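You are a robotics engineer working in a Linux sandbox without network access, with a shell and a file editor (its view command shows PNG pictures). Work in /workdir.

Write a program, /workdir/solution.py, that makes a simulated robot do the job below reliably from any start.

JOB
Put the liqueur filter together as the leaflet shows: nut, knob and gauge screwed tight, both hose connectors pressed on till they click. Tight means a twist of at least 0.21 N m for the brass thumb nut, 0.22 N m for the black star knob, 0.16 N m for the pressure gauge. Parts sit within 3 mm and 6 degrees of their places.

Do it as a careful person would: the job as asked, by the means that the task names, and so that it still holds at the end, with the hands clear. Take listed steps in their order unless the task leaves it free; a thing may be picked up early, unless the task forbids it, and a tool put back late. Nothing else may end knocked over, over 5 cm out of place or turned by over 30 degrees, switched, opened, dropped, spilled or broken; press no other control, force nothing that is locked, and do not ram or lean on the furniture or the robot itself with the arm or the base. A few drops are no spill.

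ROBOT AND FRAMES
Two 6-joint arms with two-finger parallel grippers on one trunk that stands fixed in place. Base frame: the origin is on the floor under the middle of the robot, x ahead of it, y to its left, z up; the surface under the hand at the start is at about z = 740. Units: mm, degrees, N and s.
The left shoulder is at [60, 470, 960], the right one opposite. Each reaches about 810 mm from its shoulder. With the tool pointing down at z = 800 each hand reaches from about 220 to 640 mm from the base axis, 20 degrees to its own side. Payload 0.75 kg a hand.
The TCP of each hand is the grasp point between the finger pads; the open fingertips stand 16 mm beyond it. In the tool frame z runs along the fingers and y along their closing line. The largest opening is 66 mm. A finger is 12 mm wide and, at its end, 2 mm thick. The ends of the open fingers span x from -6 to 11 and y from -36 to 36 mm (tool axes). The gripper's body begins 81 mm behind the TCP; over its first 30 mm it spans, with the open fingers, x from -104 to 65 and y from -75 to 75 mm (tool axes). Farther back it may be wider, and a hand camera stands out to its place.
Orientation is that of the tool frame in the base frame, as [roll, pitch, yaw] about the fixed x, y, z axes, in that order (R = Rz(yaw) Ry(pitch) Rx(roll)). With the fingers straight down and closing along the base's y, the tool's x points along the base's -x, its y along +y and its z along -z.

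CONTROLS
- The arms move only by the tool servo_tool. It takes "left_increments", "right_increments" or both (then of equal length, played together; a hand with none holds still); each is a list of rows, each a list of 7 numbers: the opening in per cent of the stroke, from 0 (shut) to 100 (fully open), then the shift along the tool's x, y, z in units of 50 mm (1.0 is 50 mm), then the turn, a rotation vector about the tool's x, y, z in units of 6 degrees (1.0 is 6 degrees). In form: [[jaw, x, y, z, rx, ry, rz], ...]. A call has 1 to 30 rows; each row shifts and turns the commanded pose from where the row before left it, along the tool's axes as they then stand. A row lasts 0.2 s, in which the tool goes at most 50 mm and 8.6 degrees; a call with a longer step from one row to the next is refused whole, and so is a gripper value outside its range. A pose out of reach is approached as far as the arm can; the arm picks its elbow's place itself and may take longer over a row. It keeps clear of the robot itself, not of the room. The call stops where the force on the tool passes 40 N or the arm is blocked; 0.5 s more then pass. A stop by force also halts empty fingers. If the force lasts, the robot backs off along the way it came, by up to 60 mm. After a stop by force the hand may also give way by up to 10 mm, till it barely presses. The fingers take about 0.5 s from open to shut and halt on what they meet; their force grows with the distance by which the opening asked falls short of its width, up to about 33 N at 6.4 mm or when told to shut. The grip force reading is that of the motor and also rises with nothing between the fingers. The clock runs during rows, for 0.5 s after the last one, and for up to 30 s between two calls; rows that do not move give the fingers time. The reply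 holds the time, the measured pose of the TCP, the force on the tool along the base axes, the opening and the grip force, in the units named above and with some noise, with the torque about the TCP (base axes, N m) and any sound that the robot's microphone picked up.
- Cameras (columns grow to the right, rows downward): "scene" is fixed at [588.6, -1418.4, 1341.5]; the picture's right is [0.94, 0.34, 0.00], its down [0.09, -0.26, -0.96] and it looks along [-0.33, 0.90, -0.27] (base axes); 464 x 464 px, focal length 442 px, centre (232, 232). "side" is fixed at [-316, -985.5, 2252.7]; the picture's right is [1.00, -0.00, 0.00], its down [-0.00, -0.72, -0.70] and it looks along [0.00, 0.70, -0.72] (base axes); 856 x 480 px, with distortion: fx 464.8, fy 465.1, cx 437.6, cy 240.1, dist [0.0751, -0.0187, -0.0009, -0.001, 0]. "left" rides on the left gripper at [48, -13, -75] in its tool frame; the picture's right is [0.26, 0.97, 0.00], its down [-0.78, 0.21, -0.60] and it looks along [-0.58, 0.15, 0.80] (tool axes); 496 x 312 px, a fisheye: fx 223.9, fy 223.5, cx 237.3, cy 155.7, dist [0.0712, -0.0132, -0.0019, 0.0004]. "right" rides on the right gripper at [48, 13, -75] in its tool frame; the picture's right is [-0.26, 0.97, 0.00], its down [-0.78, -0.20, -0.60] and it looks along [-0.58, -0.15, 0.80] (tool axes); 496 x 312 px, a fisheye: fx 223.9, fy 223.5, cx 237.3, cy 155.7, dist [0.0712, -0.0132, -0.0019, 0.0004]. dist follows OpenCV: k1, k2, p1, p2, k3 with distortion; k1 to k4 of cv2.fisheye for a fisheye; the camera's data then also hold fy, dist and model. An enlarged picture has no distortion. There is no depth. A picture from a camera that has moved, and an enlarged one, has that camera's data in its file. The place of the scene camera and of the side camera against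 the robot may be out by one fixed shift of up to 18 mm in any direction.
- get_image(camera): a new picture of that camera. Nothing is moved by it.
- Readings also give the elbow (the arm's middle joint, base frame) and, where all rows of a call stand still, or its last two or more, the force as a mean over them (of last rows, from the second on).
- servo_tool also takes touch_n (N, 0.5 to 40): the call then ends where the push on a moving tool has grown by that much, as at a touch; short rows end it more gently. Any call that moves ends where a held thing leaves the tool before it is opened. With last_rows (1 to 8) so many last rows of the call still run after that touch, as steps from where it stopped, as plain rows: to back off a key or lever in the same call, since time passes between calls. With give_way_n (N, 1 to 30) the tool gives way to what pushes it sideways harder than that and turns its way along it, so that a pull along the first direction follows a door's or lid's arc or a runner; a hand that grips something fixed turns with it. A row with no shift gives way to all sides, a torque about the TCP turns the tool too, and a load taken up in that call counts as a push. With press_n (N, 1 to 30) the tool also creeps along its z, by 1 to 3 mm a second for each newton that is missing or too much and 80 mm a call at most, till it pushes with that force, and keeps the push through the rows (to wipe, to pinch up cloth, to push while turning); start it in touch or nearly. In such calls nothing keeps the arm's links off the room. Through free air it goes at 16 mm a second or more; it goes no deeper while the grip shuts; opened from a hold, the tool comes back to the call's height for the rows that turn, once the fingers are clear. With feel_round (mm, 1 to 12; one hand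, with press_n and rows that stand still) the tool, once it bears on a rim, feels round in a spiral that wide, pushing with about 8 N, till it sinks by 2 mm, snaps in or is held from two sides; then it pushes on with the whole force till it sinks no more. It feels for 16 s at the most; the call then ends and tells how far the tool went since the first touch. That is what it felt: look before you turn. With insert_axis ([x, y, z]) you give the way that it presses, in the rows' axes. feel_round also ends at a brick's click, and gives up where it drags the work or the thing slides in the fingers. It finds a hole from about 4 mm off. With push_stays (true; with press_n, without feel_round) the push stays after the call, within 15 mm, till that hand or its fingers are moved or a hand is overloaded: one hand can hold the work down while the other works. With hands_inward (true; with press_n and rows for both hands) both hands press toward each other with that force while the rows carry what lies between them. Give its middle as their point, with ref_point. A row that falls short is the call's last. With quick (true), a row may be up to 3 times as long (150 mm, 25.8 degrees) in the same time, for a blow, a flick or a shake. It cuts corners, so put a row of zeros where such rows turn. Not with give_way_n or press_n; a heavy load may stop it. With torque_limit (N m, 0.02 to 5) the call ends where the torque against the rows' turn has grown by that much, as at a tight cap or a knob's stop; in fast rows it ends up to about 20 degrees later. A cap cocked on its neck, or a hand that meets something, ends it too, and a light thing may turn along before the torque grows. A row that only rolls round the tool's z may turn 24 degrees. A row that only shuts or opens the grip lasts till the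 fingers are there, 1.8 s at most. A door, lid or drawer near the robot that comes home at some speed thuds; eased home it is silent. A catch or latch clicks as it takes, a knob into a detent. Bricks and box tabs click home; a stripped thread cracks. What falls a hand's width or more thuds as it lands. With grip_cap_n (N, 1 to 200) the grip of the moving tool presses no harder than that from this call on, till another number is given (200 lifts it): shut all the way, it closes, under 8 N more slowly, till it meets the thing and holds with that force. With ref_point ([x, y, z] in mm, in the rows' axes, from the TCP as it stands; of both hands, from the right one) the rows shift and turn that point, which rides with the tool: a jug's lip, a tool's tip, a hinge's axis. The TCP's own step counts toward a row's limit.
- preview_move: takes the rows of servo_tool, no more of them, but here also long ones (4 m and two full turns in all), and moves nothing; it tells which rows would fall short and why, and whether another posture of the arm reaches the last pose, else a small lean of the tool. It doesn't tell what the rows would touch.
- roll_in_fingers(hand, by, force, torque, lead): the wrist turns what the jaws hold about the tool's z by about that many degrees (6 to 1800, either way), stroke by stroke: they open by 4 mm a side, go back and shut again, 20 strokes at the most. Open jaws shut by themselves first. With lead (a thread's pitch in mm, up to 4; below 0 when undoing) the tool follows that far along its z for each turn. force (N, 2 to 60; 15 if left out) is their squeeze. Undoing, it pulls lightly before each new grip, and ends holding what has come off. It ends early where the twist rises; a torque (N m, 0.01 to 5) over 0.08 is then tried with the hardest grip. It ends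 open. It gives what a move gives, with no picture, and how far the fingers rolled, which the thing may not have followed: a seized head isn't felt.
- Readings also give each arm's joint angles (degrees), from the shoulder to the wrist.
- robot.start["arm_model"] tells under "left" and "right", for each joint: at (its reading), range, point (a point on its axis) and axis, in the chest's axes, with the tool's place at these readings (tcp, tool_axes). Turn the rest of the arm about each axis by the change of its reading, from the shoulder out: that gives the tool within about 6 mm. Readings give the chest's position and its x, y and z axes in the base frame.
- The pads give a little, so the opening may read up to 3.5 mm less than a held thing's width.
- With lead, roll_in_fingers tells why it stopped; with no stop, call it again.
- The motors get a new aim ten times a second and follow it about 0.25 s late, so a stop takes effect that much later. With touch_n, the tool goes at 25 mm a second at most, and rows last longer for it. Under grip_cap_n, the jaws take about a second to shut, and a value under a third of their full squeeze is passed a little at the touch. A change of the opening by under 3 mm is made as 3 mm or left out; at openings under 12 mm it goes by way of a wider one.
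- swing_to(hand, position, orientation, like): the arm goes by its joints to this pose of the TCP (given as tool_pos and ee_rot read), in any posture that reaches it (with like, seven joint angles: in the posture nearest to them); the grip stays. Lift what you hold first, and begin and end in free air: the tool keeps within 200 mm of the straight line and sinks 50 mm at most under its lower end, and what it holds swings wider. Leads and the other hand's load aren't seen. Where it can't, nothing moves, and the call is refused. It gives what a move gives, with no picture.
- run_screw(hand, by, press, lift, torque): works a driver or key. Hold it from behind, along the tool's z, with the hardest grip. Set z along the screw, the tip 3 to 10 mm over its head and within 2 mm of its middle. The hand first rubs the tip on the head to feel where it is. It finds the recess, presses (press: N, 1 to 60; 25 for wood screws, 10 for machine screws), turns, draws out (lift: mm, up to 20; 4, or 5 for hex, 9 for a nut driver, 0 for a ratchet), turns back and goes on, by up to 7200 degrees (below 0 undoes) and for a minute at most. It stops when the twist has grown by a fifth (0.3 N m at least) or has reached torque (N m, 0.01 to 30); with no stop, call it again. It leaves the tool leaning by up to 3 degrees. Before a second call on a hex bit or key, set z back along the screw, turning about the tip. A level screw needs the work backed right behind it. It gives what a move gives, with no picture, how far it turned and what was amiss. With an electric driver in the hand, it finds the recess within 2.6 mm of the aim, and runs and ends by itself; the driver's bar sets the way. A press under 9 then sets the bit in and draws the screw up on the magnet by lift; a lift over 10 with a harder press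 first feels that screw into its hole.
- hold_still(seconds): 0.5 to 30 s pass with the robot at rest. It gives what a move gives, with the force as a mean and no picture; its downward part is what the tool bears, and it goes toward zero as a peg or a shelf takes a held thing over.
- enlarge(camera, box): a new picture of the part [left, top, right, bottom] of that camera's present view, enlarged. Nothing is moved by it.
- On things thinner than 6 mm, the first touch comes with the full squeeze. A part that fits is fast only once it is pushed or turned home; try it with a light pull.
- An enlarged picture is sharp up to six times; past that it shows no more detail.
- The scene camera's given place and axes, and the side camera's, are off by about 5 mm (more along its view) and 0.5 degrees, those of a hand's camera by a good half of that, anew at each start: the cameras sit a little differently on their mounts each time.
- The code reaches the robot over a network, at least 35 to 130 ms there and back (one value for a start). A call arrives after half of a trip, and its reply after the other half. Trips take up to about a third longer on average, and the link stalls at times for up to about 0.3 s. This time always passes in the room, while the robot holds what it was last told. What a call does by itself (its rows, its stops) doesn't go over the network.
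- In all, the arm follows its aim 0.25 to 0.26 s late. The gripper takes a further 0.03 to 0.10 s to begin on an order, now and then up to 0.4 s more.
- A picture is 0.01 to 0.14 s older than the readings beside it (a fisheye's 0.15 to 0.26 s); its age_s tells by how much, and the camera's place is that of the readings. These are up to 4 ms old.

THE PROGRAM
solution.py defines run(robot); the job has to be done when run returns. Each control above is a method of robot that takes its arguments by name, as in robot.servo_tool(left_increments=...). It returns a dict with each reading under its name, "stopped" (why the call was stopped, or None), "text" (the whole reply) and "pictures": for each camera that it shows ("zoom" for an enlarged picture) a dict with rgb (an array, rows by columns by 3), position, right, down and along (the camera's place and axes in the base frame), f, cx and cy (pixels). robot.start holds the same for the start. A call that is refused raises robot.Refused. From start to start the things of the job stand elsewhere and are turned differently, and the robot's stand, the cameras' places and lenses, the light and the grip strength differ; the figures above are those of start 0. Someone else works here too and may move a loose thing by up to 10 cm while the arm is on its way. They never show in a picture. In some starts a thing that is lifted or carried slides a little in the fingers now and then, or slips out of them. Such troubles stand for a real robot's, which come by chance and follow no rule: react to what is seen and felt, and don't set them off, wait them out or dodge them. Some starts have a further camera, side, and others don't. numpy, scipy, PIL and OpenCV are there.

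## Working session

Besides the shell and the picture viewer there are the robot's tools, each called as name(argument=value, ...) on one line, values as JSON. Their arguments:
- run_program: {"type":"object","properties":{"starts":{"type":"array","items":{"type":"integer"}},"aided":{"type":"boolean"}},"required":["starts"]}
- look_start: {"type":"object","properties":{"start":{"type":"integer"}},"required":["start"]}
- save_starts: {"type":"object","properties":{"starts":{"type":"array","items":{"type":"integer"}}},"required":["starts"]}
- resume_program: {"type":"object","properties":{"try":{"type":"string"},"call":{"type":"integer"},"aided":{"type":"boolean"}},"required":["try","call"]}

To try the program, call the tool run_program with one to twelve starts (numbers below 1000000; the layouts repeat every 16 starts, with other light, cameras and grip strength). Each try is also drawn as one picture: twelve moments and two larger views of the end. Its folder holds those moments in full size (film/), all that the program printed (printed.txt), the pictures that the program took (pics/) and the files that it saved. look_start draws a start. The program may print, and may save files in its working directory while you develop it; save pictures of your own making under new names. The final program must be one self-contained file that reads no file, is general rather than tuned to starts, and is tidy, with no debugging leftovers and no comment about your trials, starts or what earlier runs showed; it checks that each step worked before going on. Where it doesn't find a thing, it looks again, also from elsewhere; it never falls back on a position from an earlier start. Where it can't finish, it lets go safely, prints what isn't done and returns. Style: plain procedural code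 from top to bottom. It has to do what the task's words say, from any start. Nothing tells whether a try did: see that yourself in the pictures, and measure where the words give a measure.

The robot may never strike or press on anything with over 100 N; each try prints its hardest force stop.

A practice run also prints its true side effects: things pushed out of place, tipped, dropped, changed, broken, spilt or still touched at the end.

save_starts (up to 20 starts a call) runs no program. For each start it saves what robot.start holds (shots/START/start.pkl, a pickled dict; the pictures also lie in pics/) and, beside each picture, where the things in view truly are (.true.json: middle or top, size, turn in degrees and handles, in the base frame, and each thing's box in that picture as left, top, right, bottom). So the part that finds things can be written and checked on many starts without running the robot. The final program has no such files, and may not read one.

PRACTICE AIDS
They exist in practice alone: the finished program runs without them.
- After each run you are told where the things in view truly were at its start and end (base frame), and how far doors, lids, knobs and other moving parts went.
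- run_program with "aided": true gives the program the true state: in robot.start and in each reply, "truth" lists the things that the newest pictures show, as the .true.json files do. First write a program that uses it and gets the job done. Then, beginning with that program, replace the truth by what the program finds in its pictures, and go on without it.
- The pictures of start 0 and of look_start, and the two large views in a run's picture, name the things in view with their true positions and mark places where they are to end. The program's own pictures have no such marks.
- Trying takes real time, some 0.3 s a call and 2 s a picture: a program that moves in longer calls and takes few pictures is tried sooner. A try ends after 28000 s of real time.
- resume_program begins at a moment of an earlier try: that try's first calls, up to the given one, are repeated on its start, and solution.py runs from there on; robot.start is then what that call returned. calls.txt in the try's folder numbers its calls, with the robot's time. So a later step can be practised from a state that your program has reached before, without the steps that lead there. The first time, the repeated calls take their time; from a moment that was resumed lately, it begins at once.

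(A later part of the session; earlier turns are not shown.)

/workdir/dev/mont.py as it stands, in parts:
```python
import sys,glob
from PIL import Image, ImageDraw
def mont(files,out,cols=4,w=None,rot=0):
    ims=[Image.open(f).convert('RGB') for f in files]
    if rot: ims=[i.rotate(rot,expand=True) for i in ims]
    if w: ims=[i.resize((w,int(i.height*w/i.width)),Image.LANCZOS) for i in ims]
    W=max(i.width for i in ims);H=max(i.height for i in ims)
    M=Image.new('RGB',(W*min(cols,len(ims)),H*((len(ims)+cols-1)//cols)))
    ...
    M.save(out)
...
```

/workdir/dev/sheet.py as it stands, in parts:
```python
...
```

View /workdir/dev/sheet_1023.png

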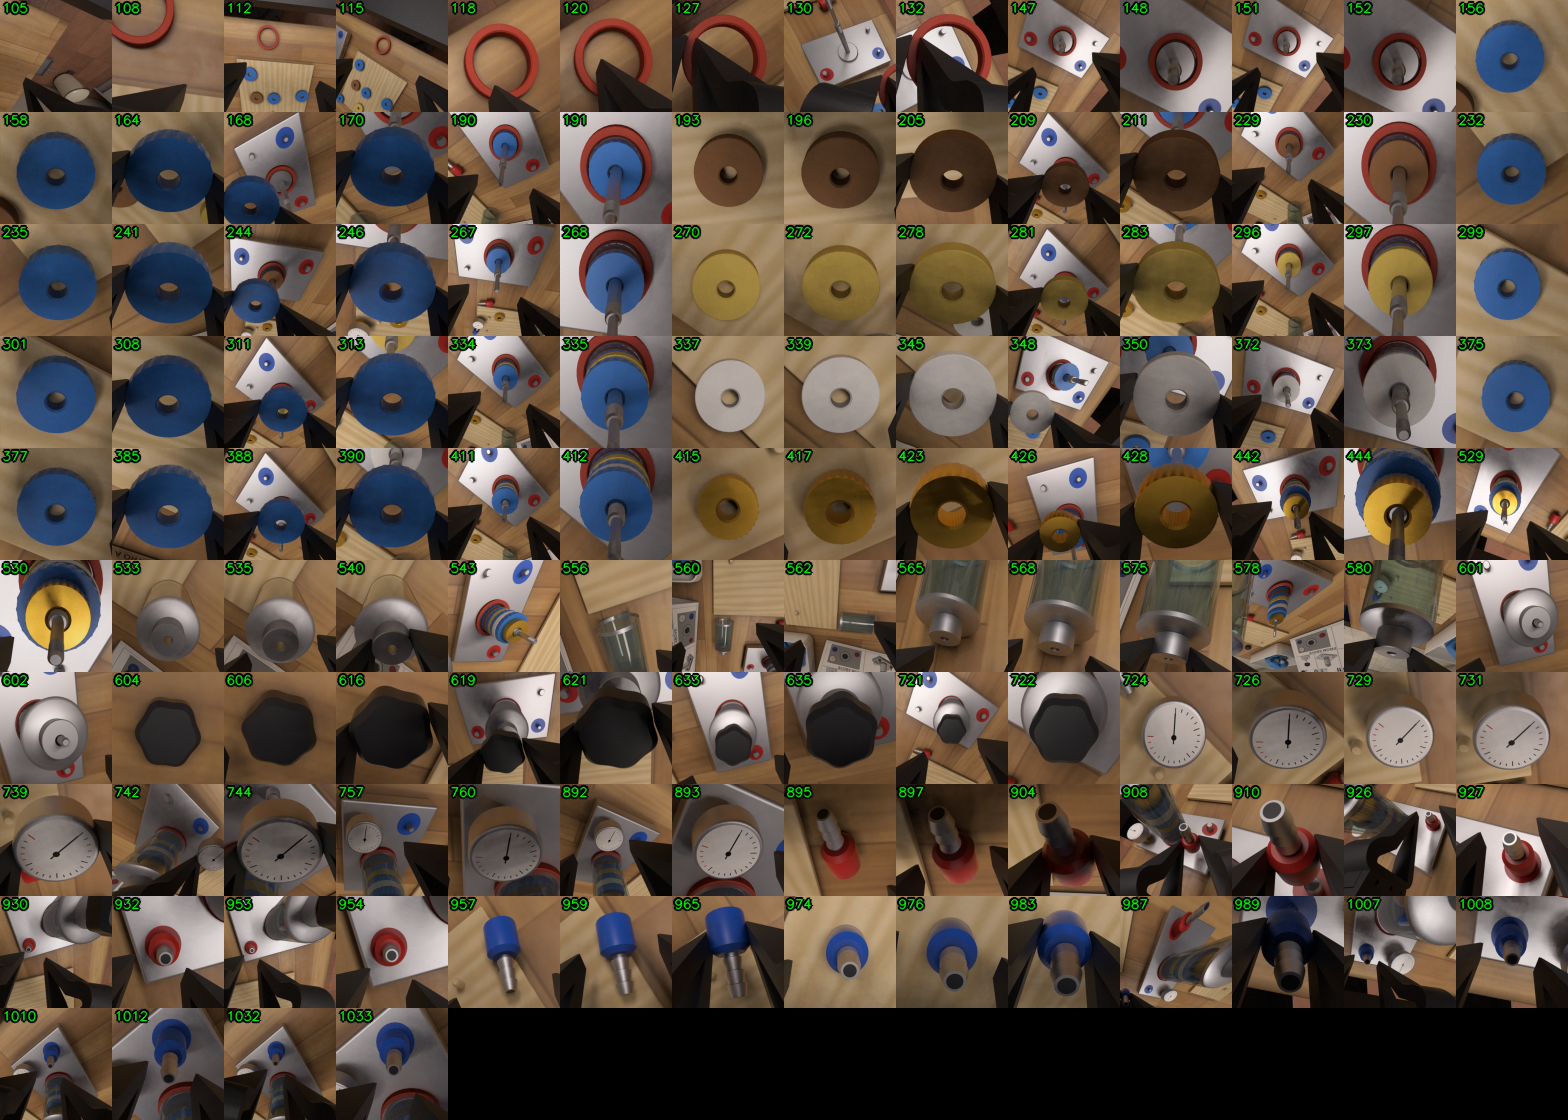

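View /workdir/dev/sheet_1015.png

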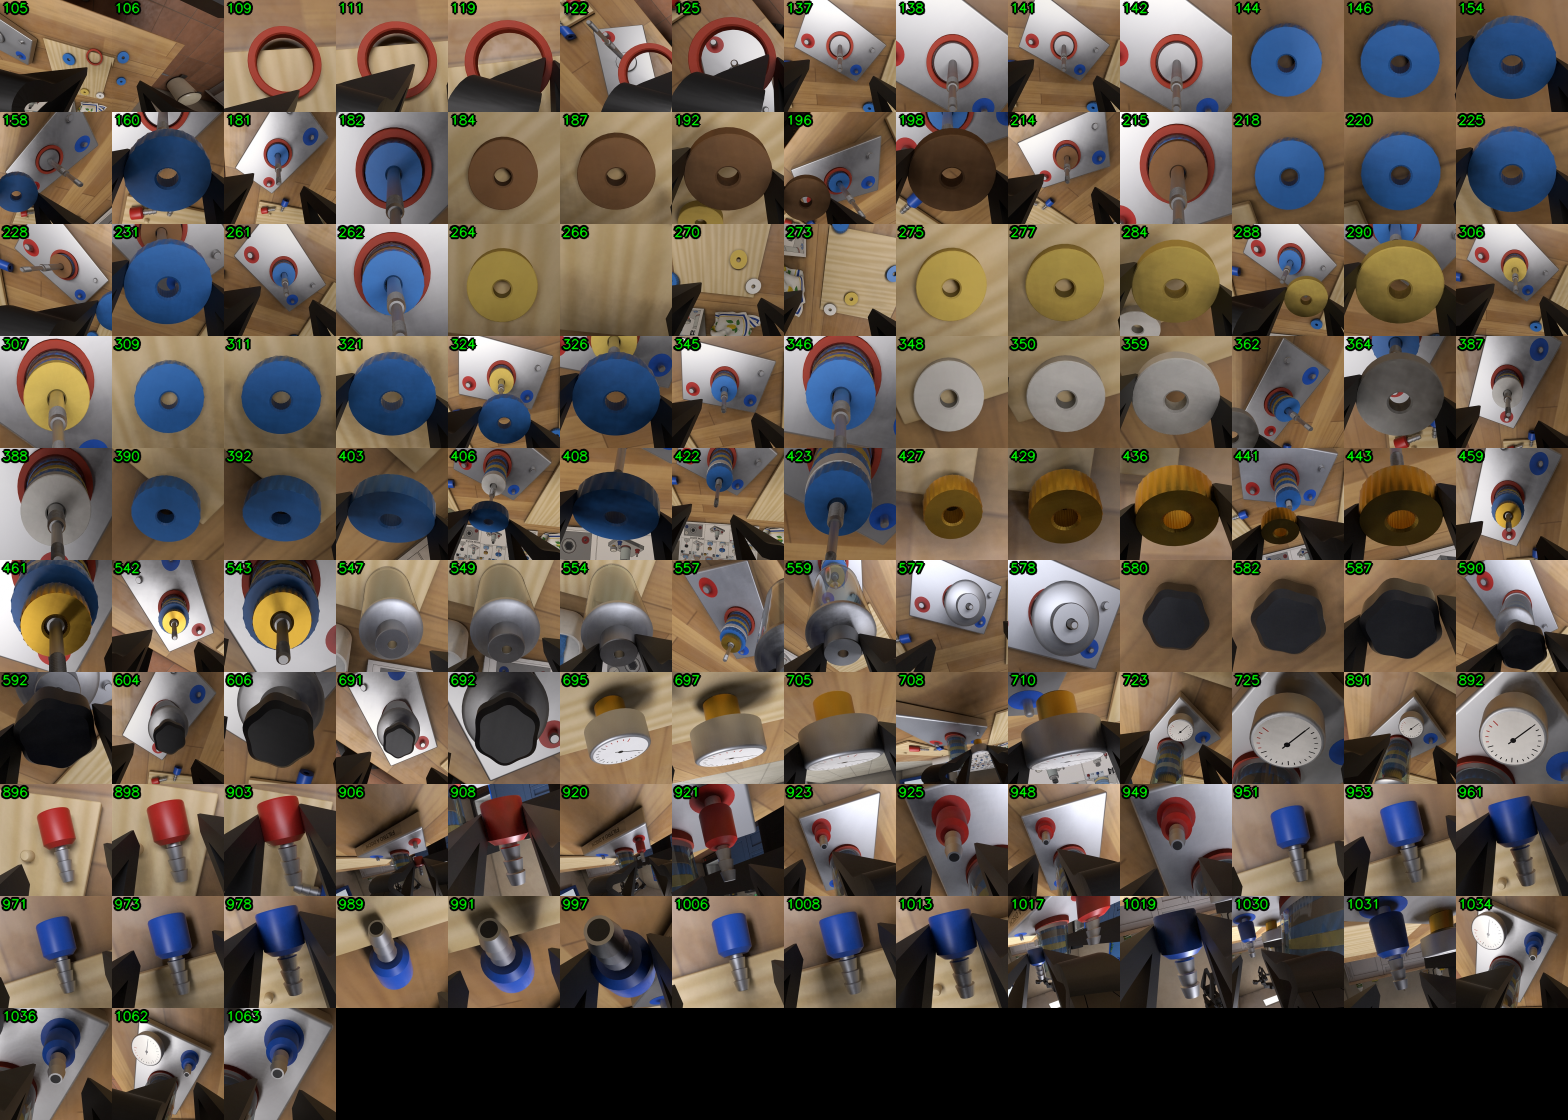

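View /workdir/dev/sheet_1008.png

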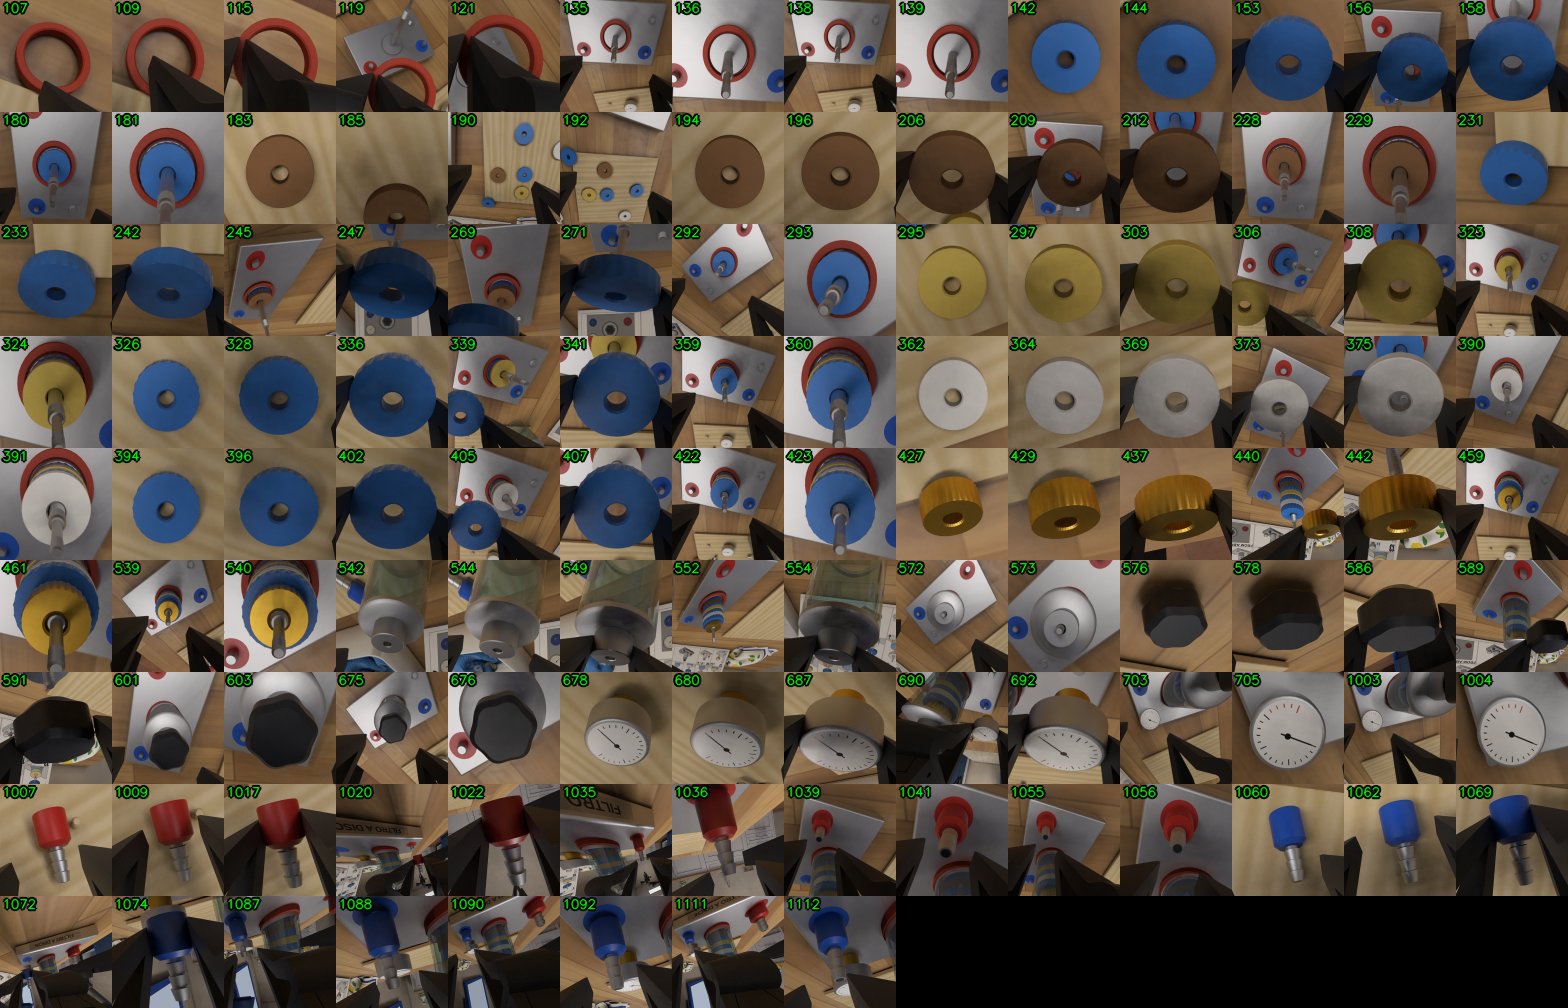

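View /workdir/dev/sheet_1010.png

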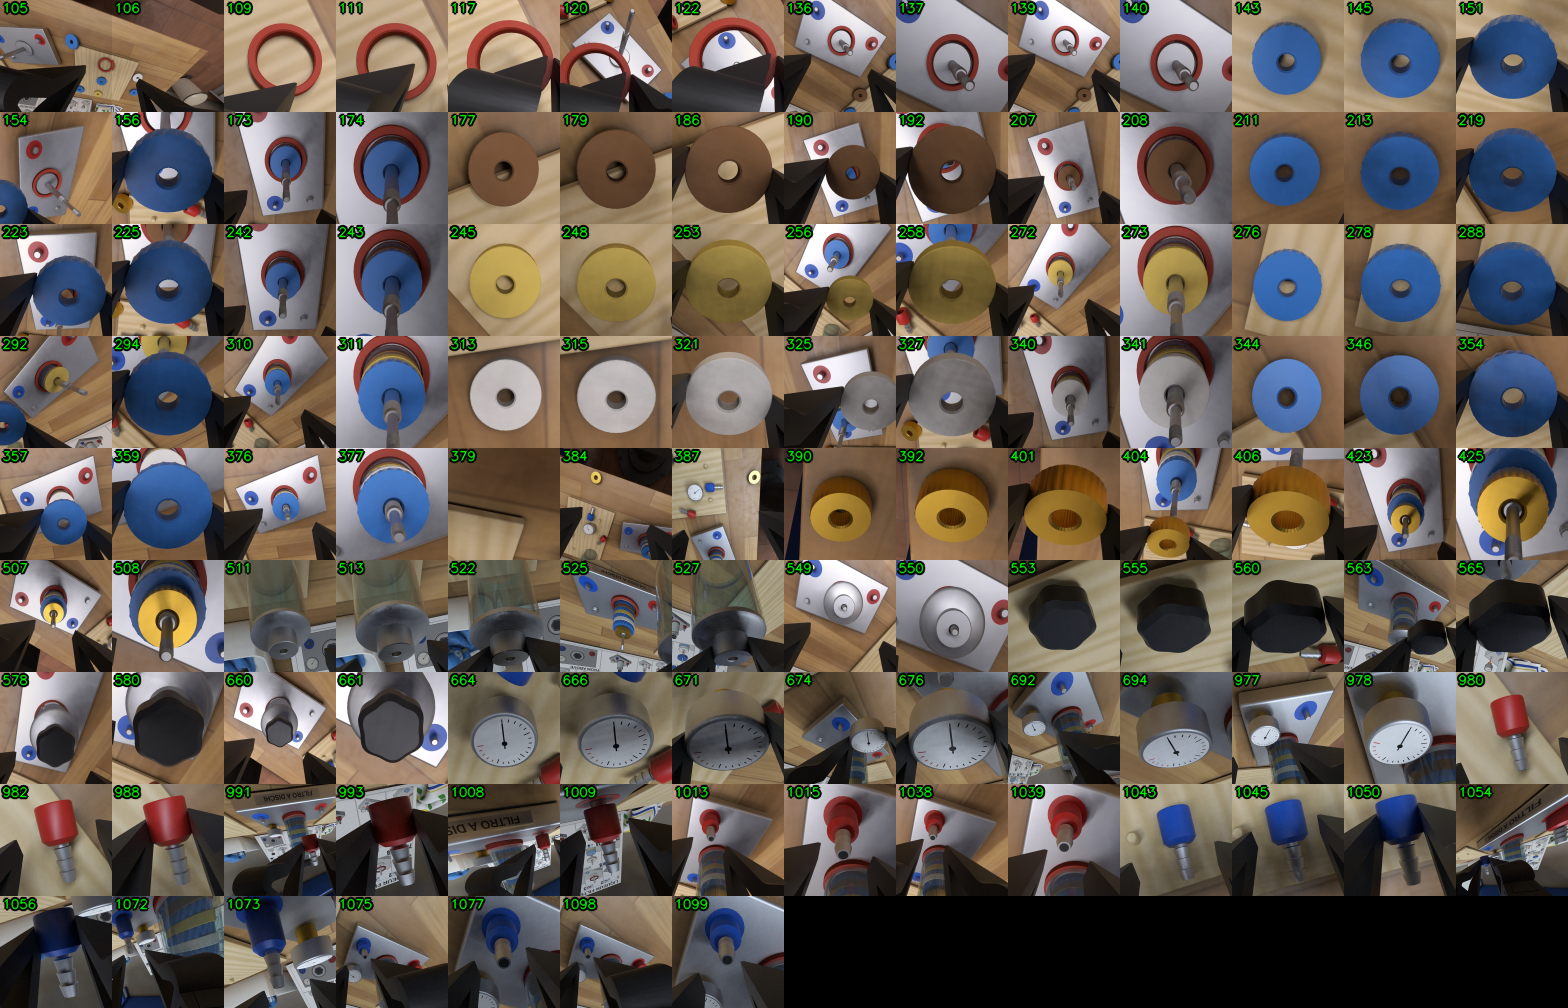

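View /workdir/dev/sheet_1016.png

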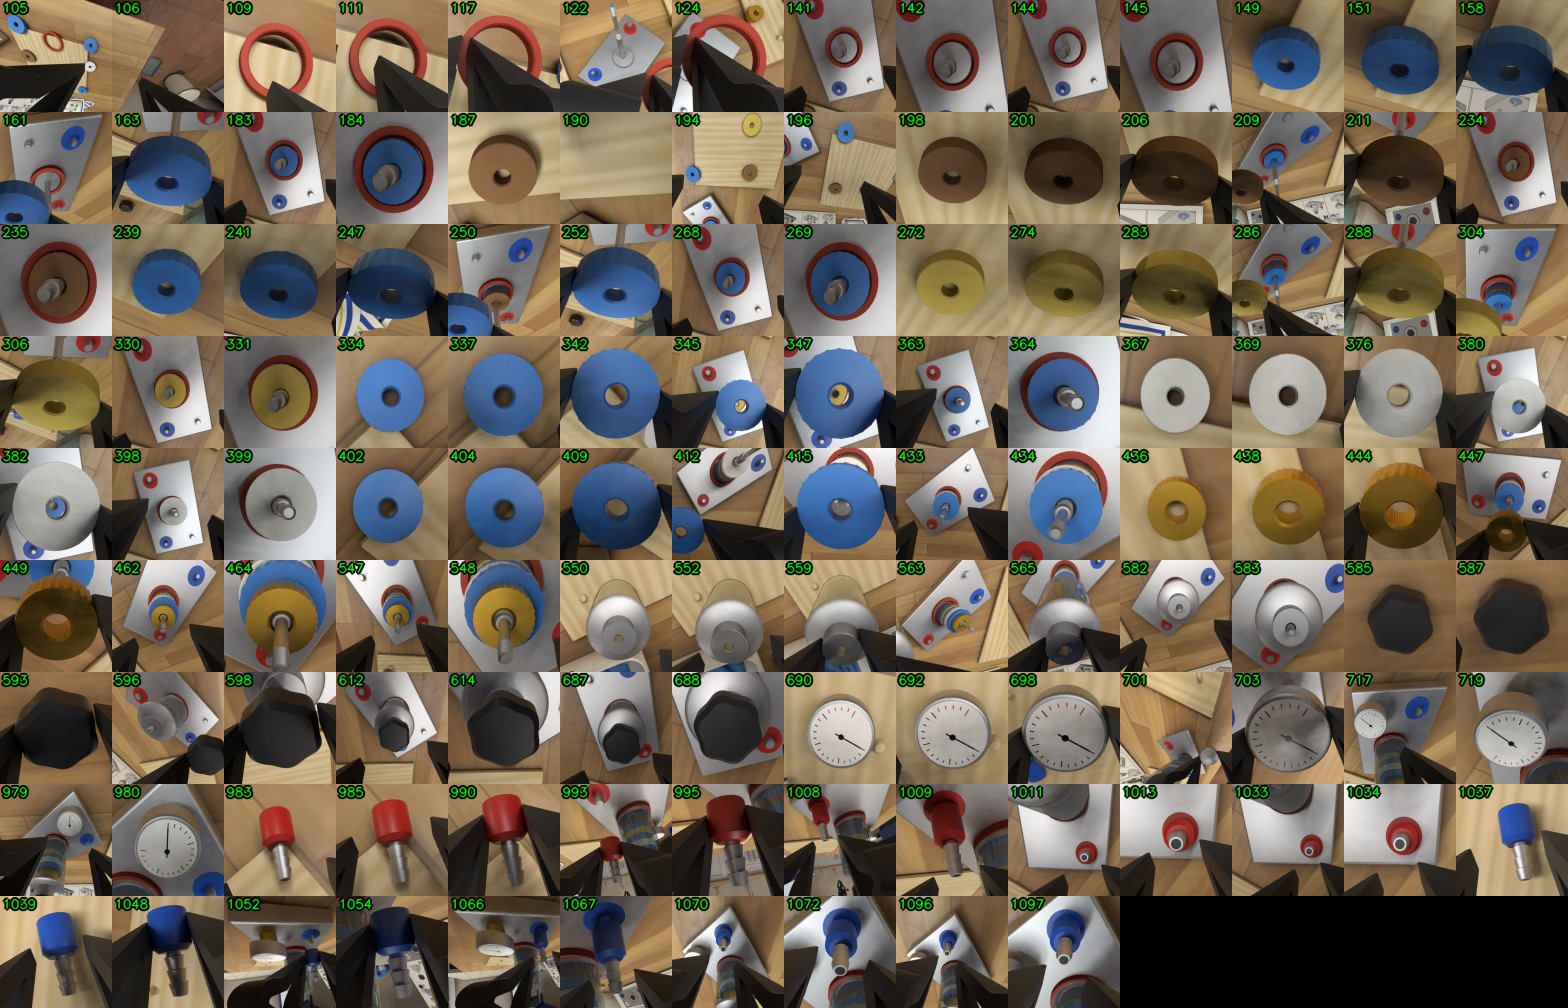

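View /workdir/dev/sheet_1017.png

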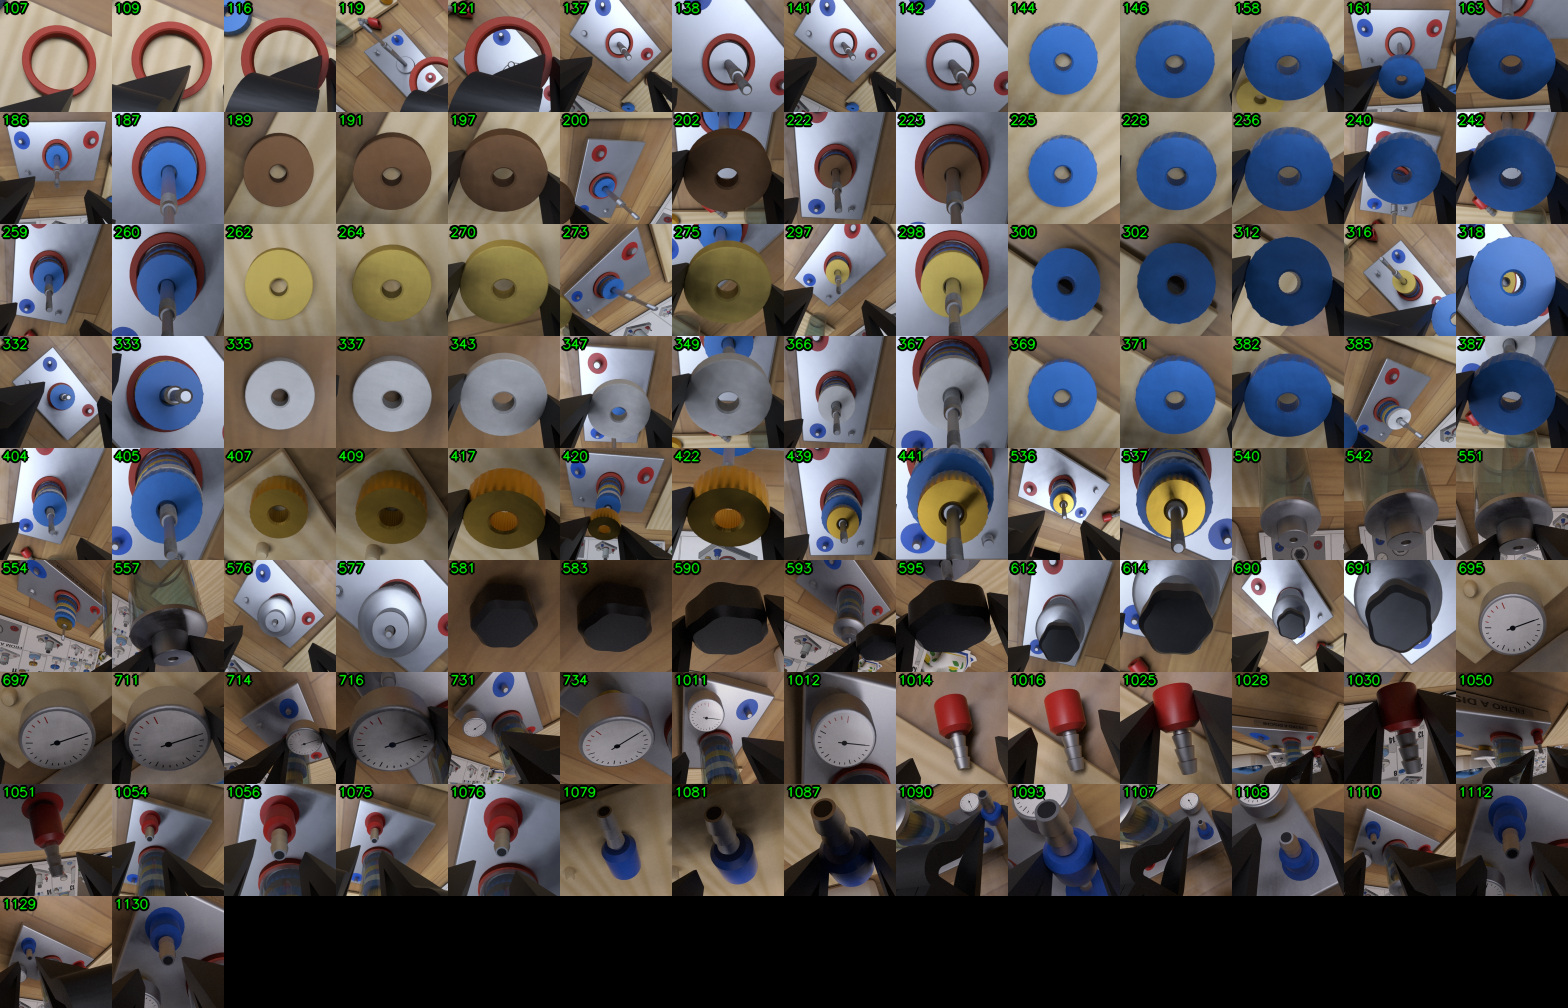

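View /workdir/dev/sheet_1018.png

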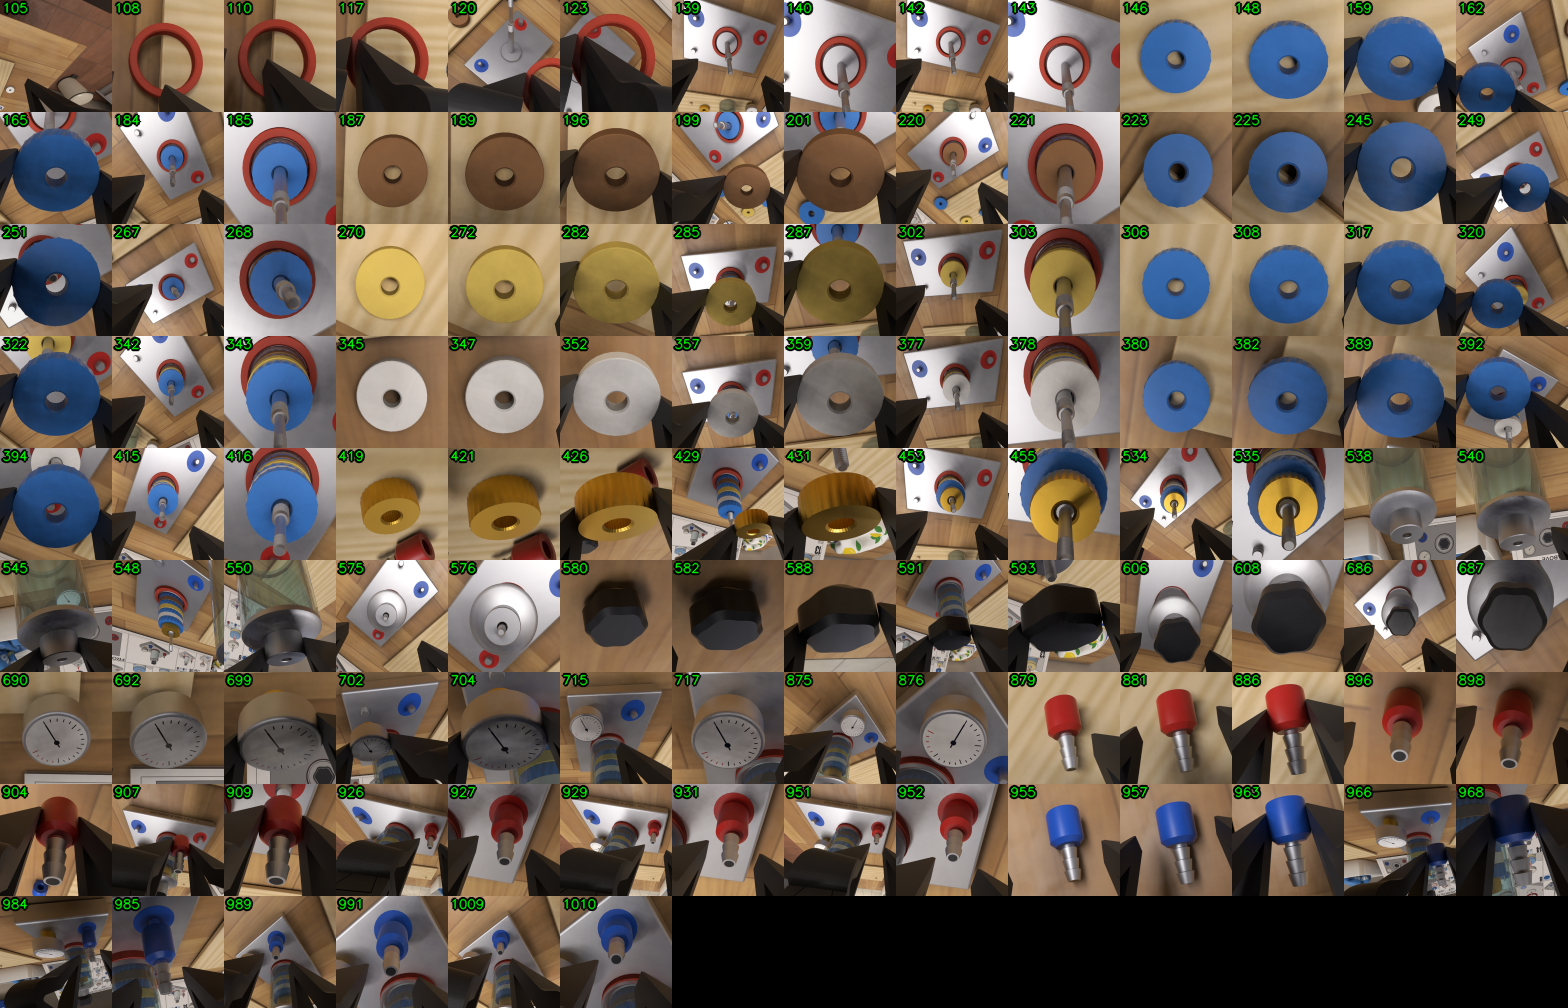

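View /workdir/dev/sheet_1019.png

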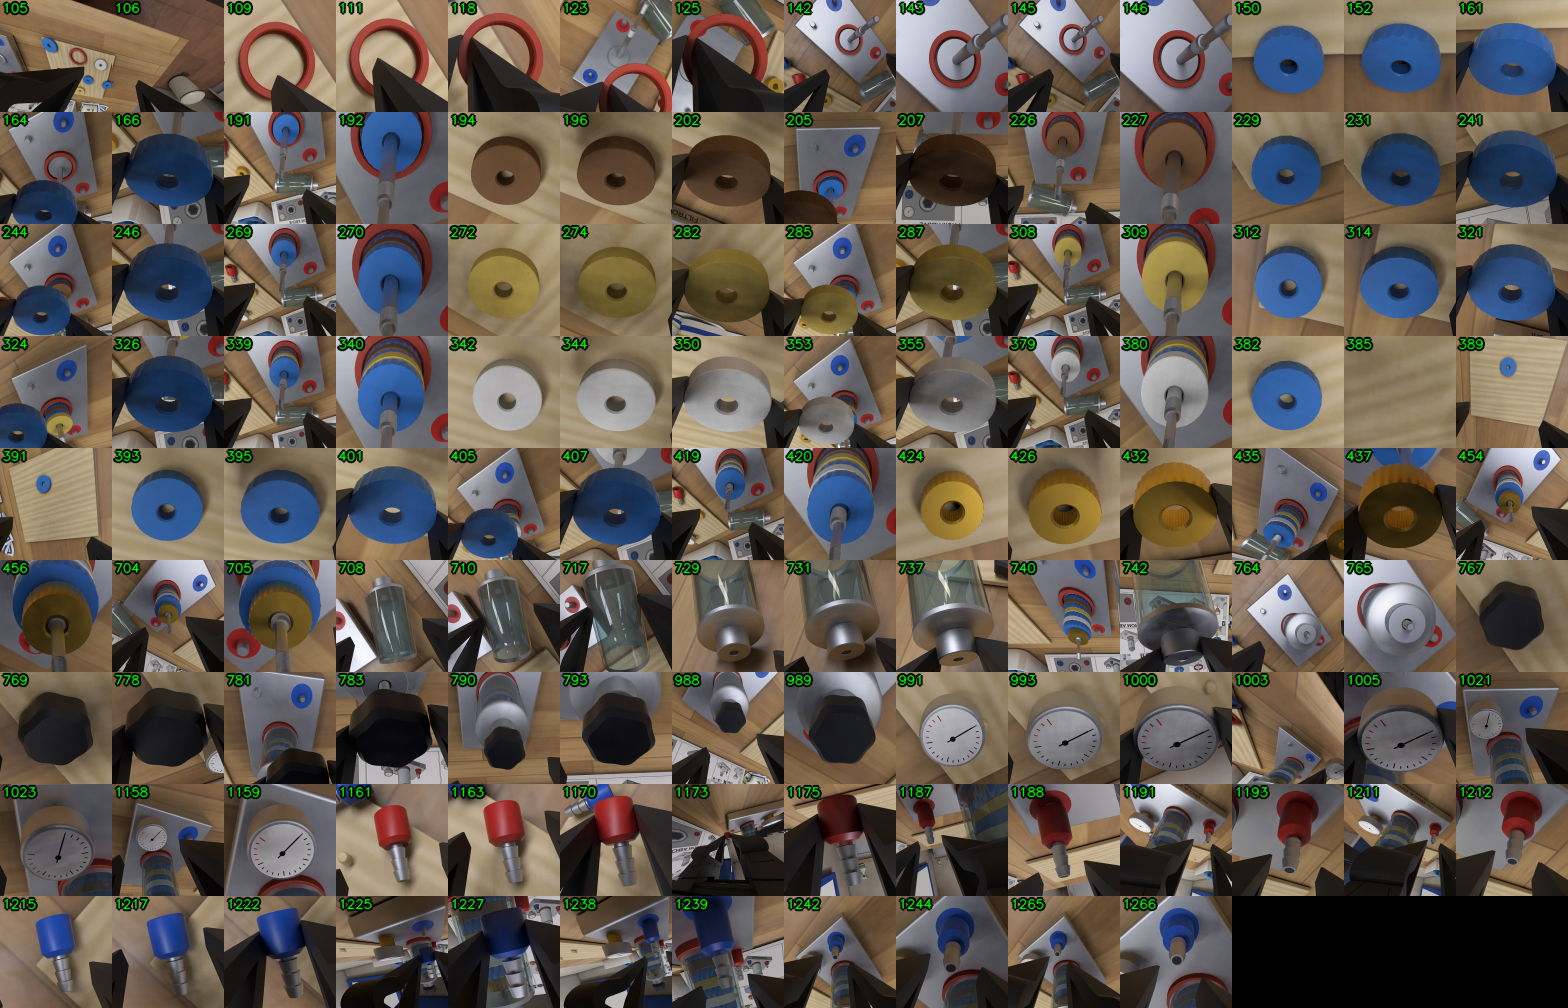

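View /workdir/dev/sheet_1020.png

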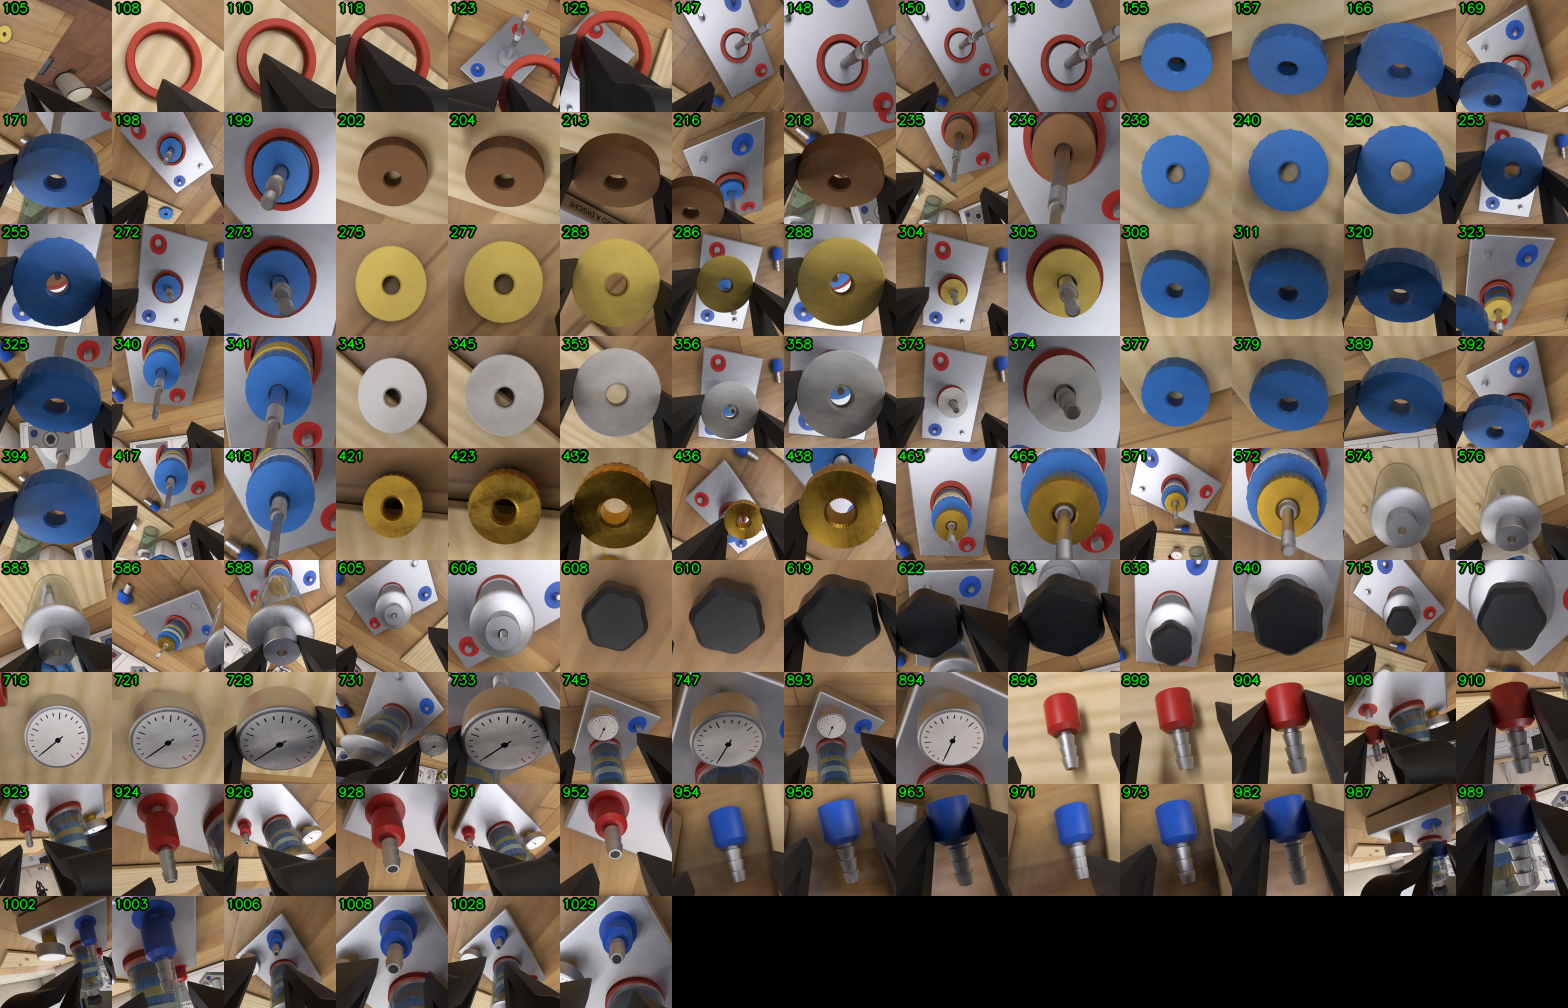

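View /workdir/dev/sheet_1021.png

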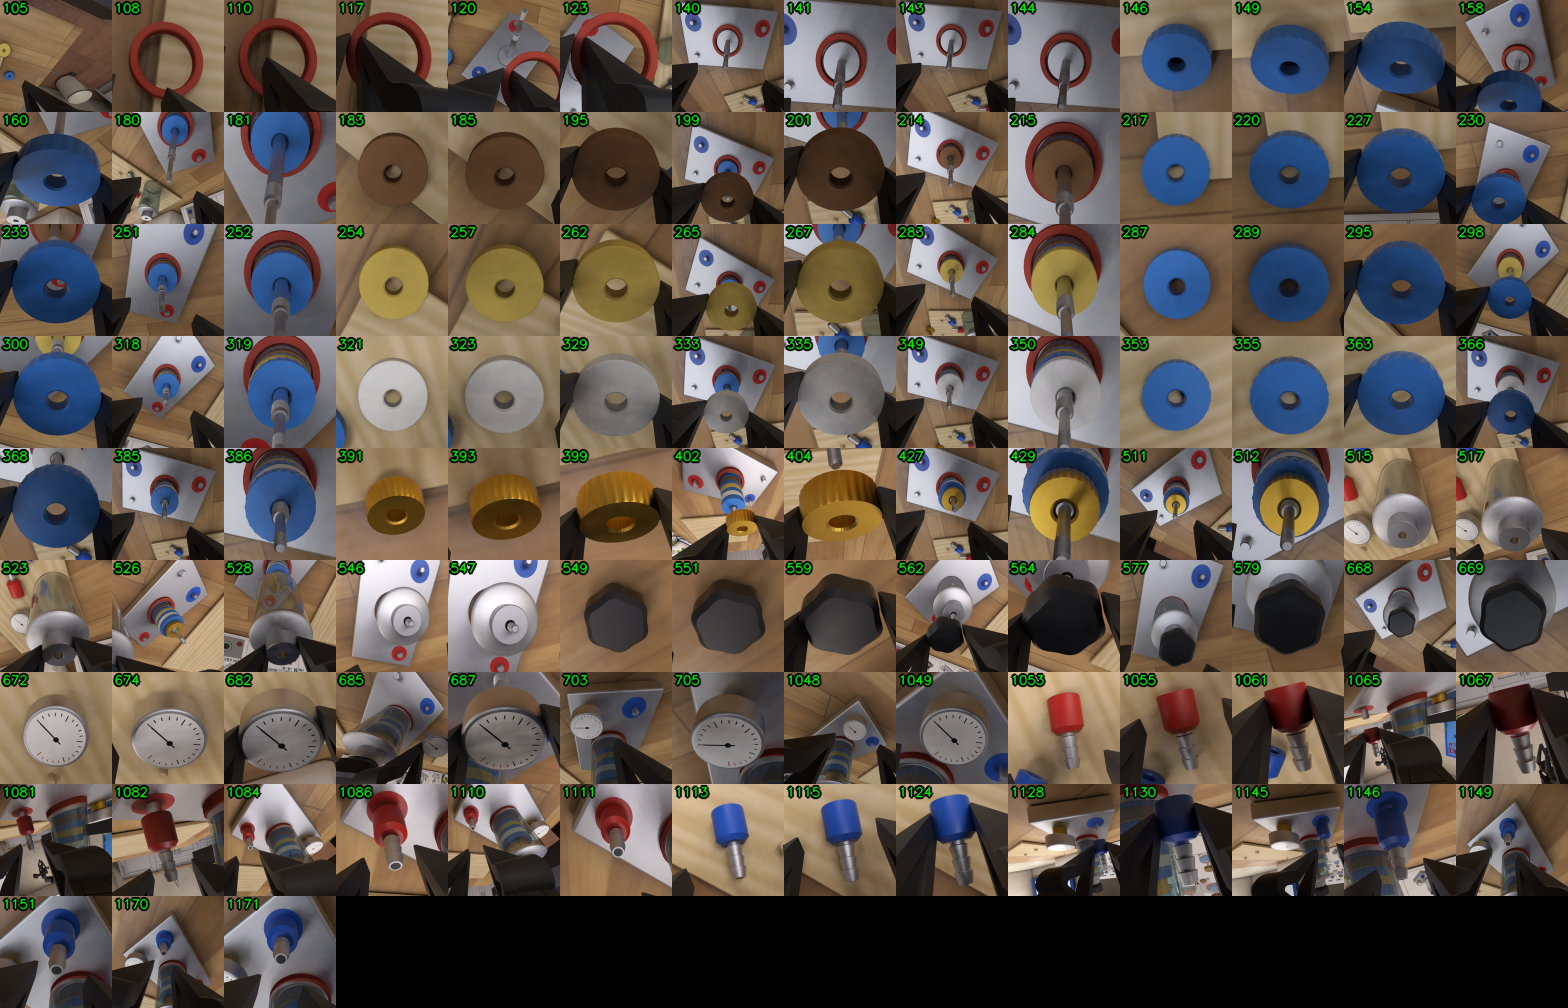

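View /workdir/dev/sheet_1022.png

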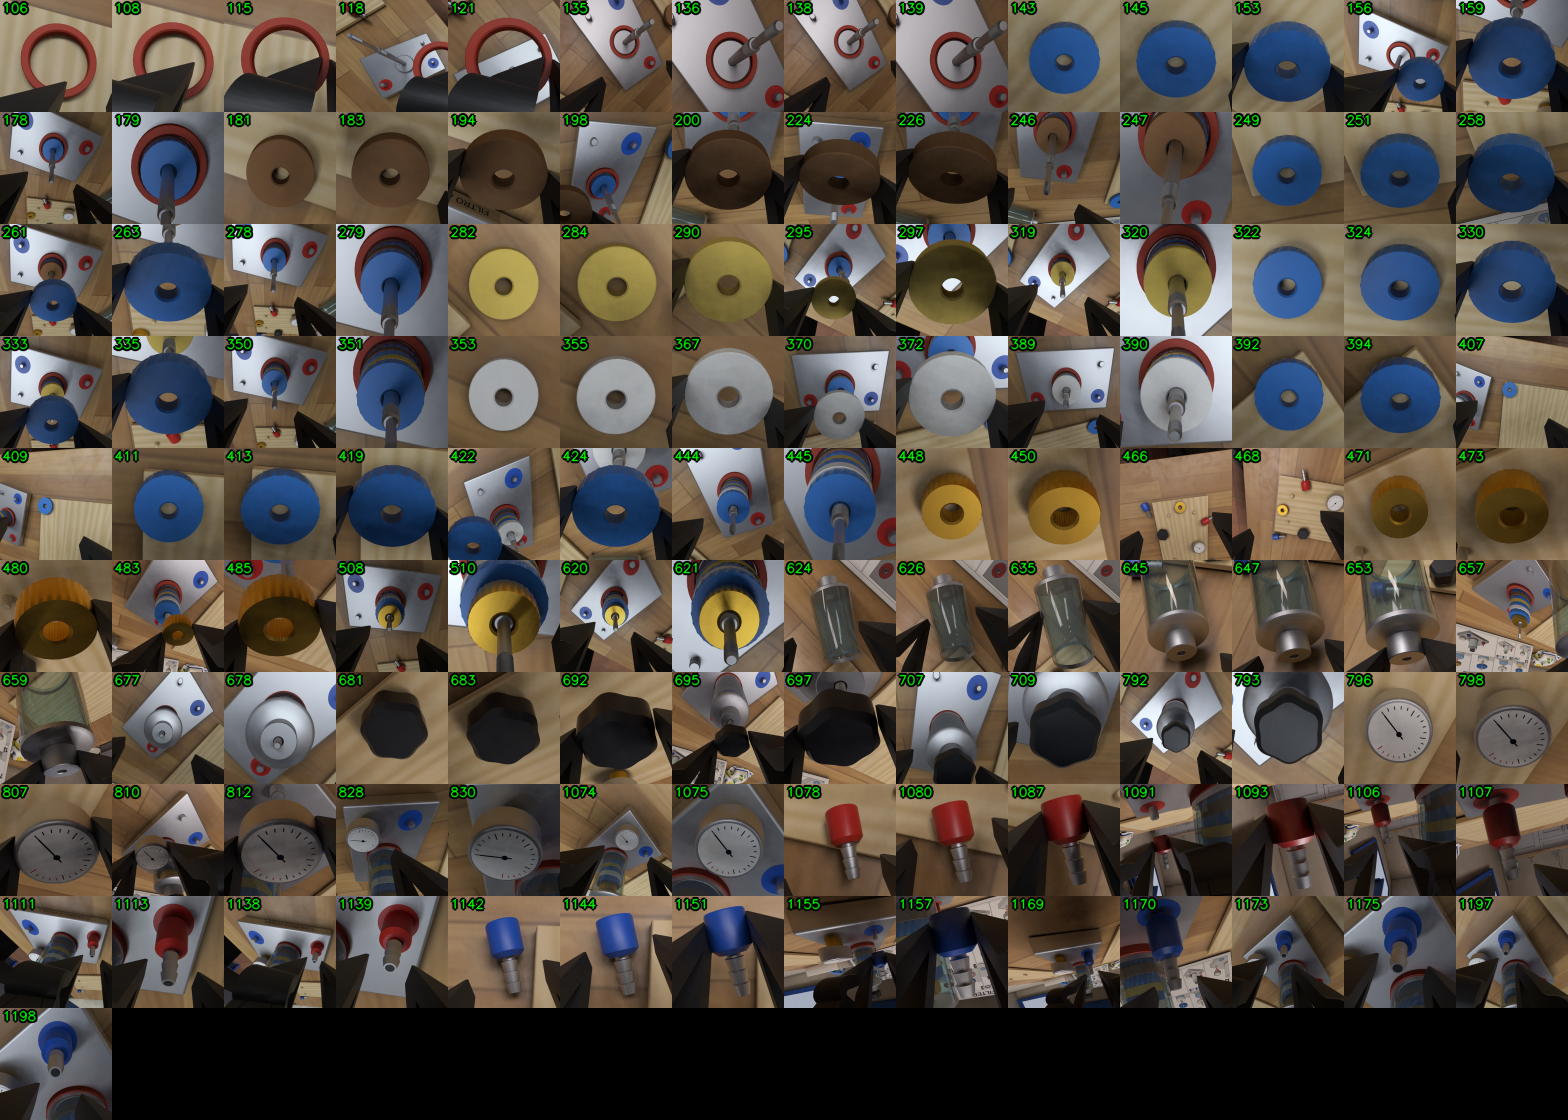

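```bash
cd /workdir
cp solution.py dev/solution_042.py; ls runs/042_start1023/pics | awk -F_ '$1>=533 && $1<=562' | grep png; python3 dev/mont.py 3 520 $(ls runs/042_start1023/pics/*.png | awk -F'[/_]' '$5>=540 && $5<=560'); sed -n 500,530p runs/042_start1023/calls.txt | tr '\n' ';'
```

```text
533_zoom.png
535_zoom.png
540_zoom.png
541_right.png
543_zoom.png
554_right.png
556_zoom.png
560_zoom.png
562_zoom.png
500 768.3 s servo_tool;501 770.2 s servo_tool;502 771.2 s servo_tool;503 773.6 s servo_tool;504 774.9 s servo_tool;505 776.7 s servo_tool;506 779.3 s servo_tool;507 780.7 s servo_tool;508 780.7 s get_image;509 784.2 s servo_tool;510 784.2 s enlarge;511 787.0 s servo_tool;512 788.6 s servo_tool;513 790.0 s servo_tool;514 790.0 s enlarge;515 793.9 s servo_tool;516 793.9 s enlarge;517 807.6 s servo_tool;518 812.5 s servo_tool;519 812.6 s enlarge;520 816.7 s servo_tool;521 816.7 s enlarge;522 820.8 s servo_tool;523 821.8 s servo_tool;524 822.7 s servo_tool;525 824.3 s servo_tool;526 826.4 s servo_tool;527 828.2 s servo_tool;528 828.3 s enlarge;529 828.6 s get_image;530 835.3 s servo_tool;
```

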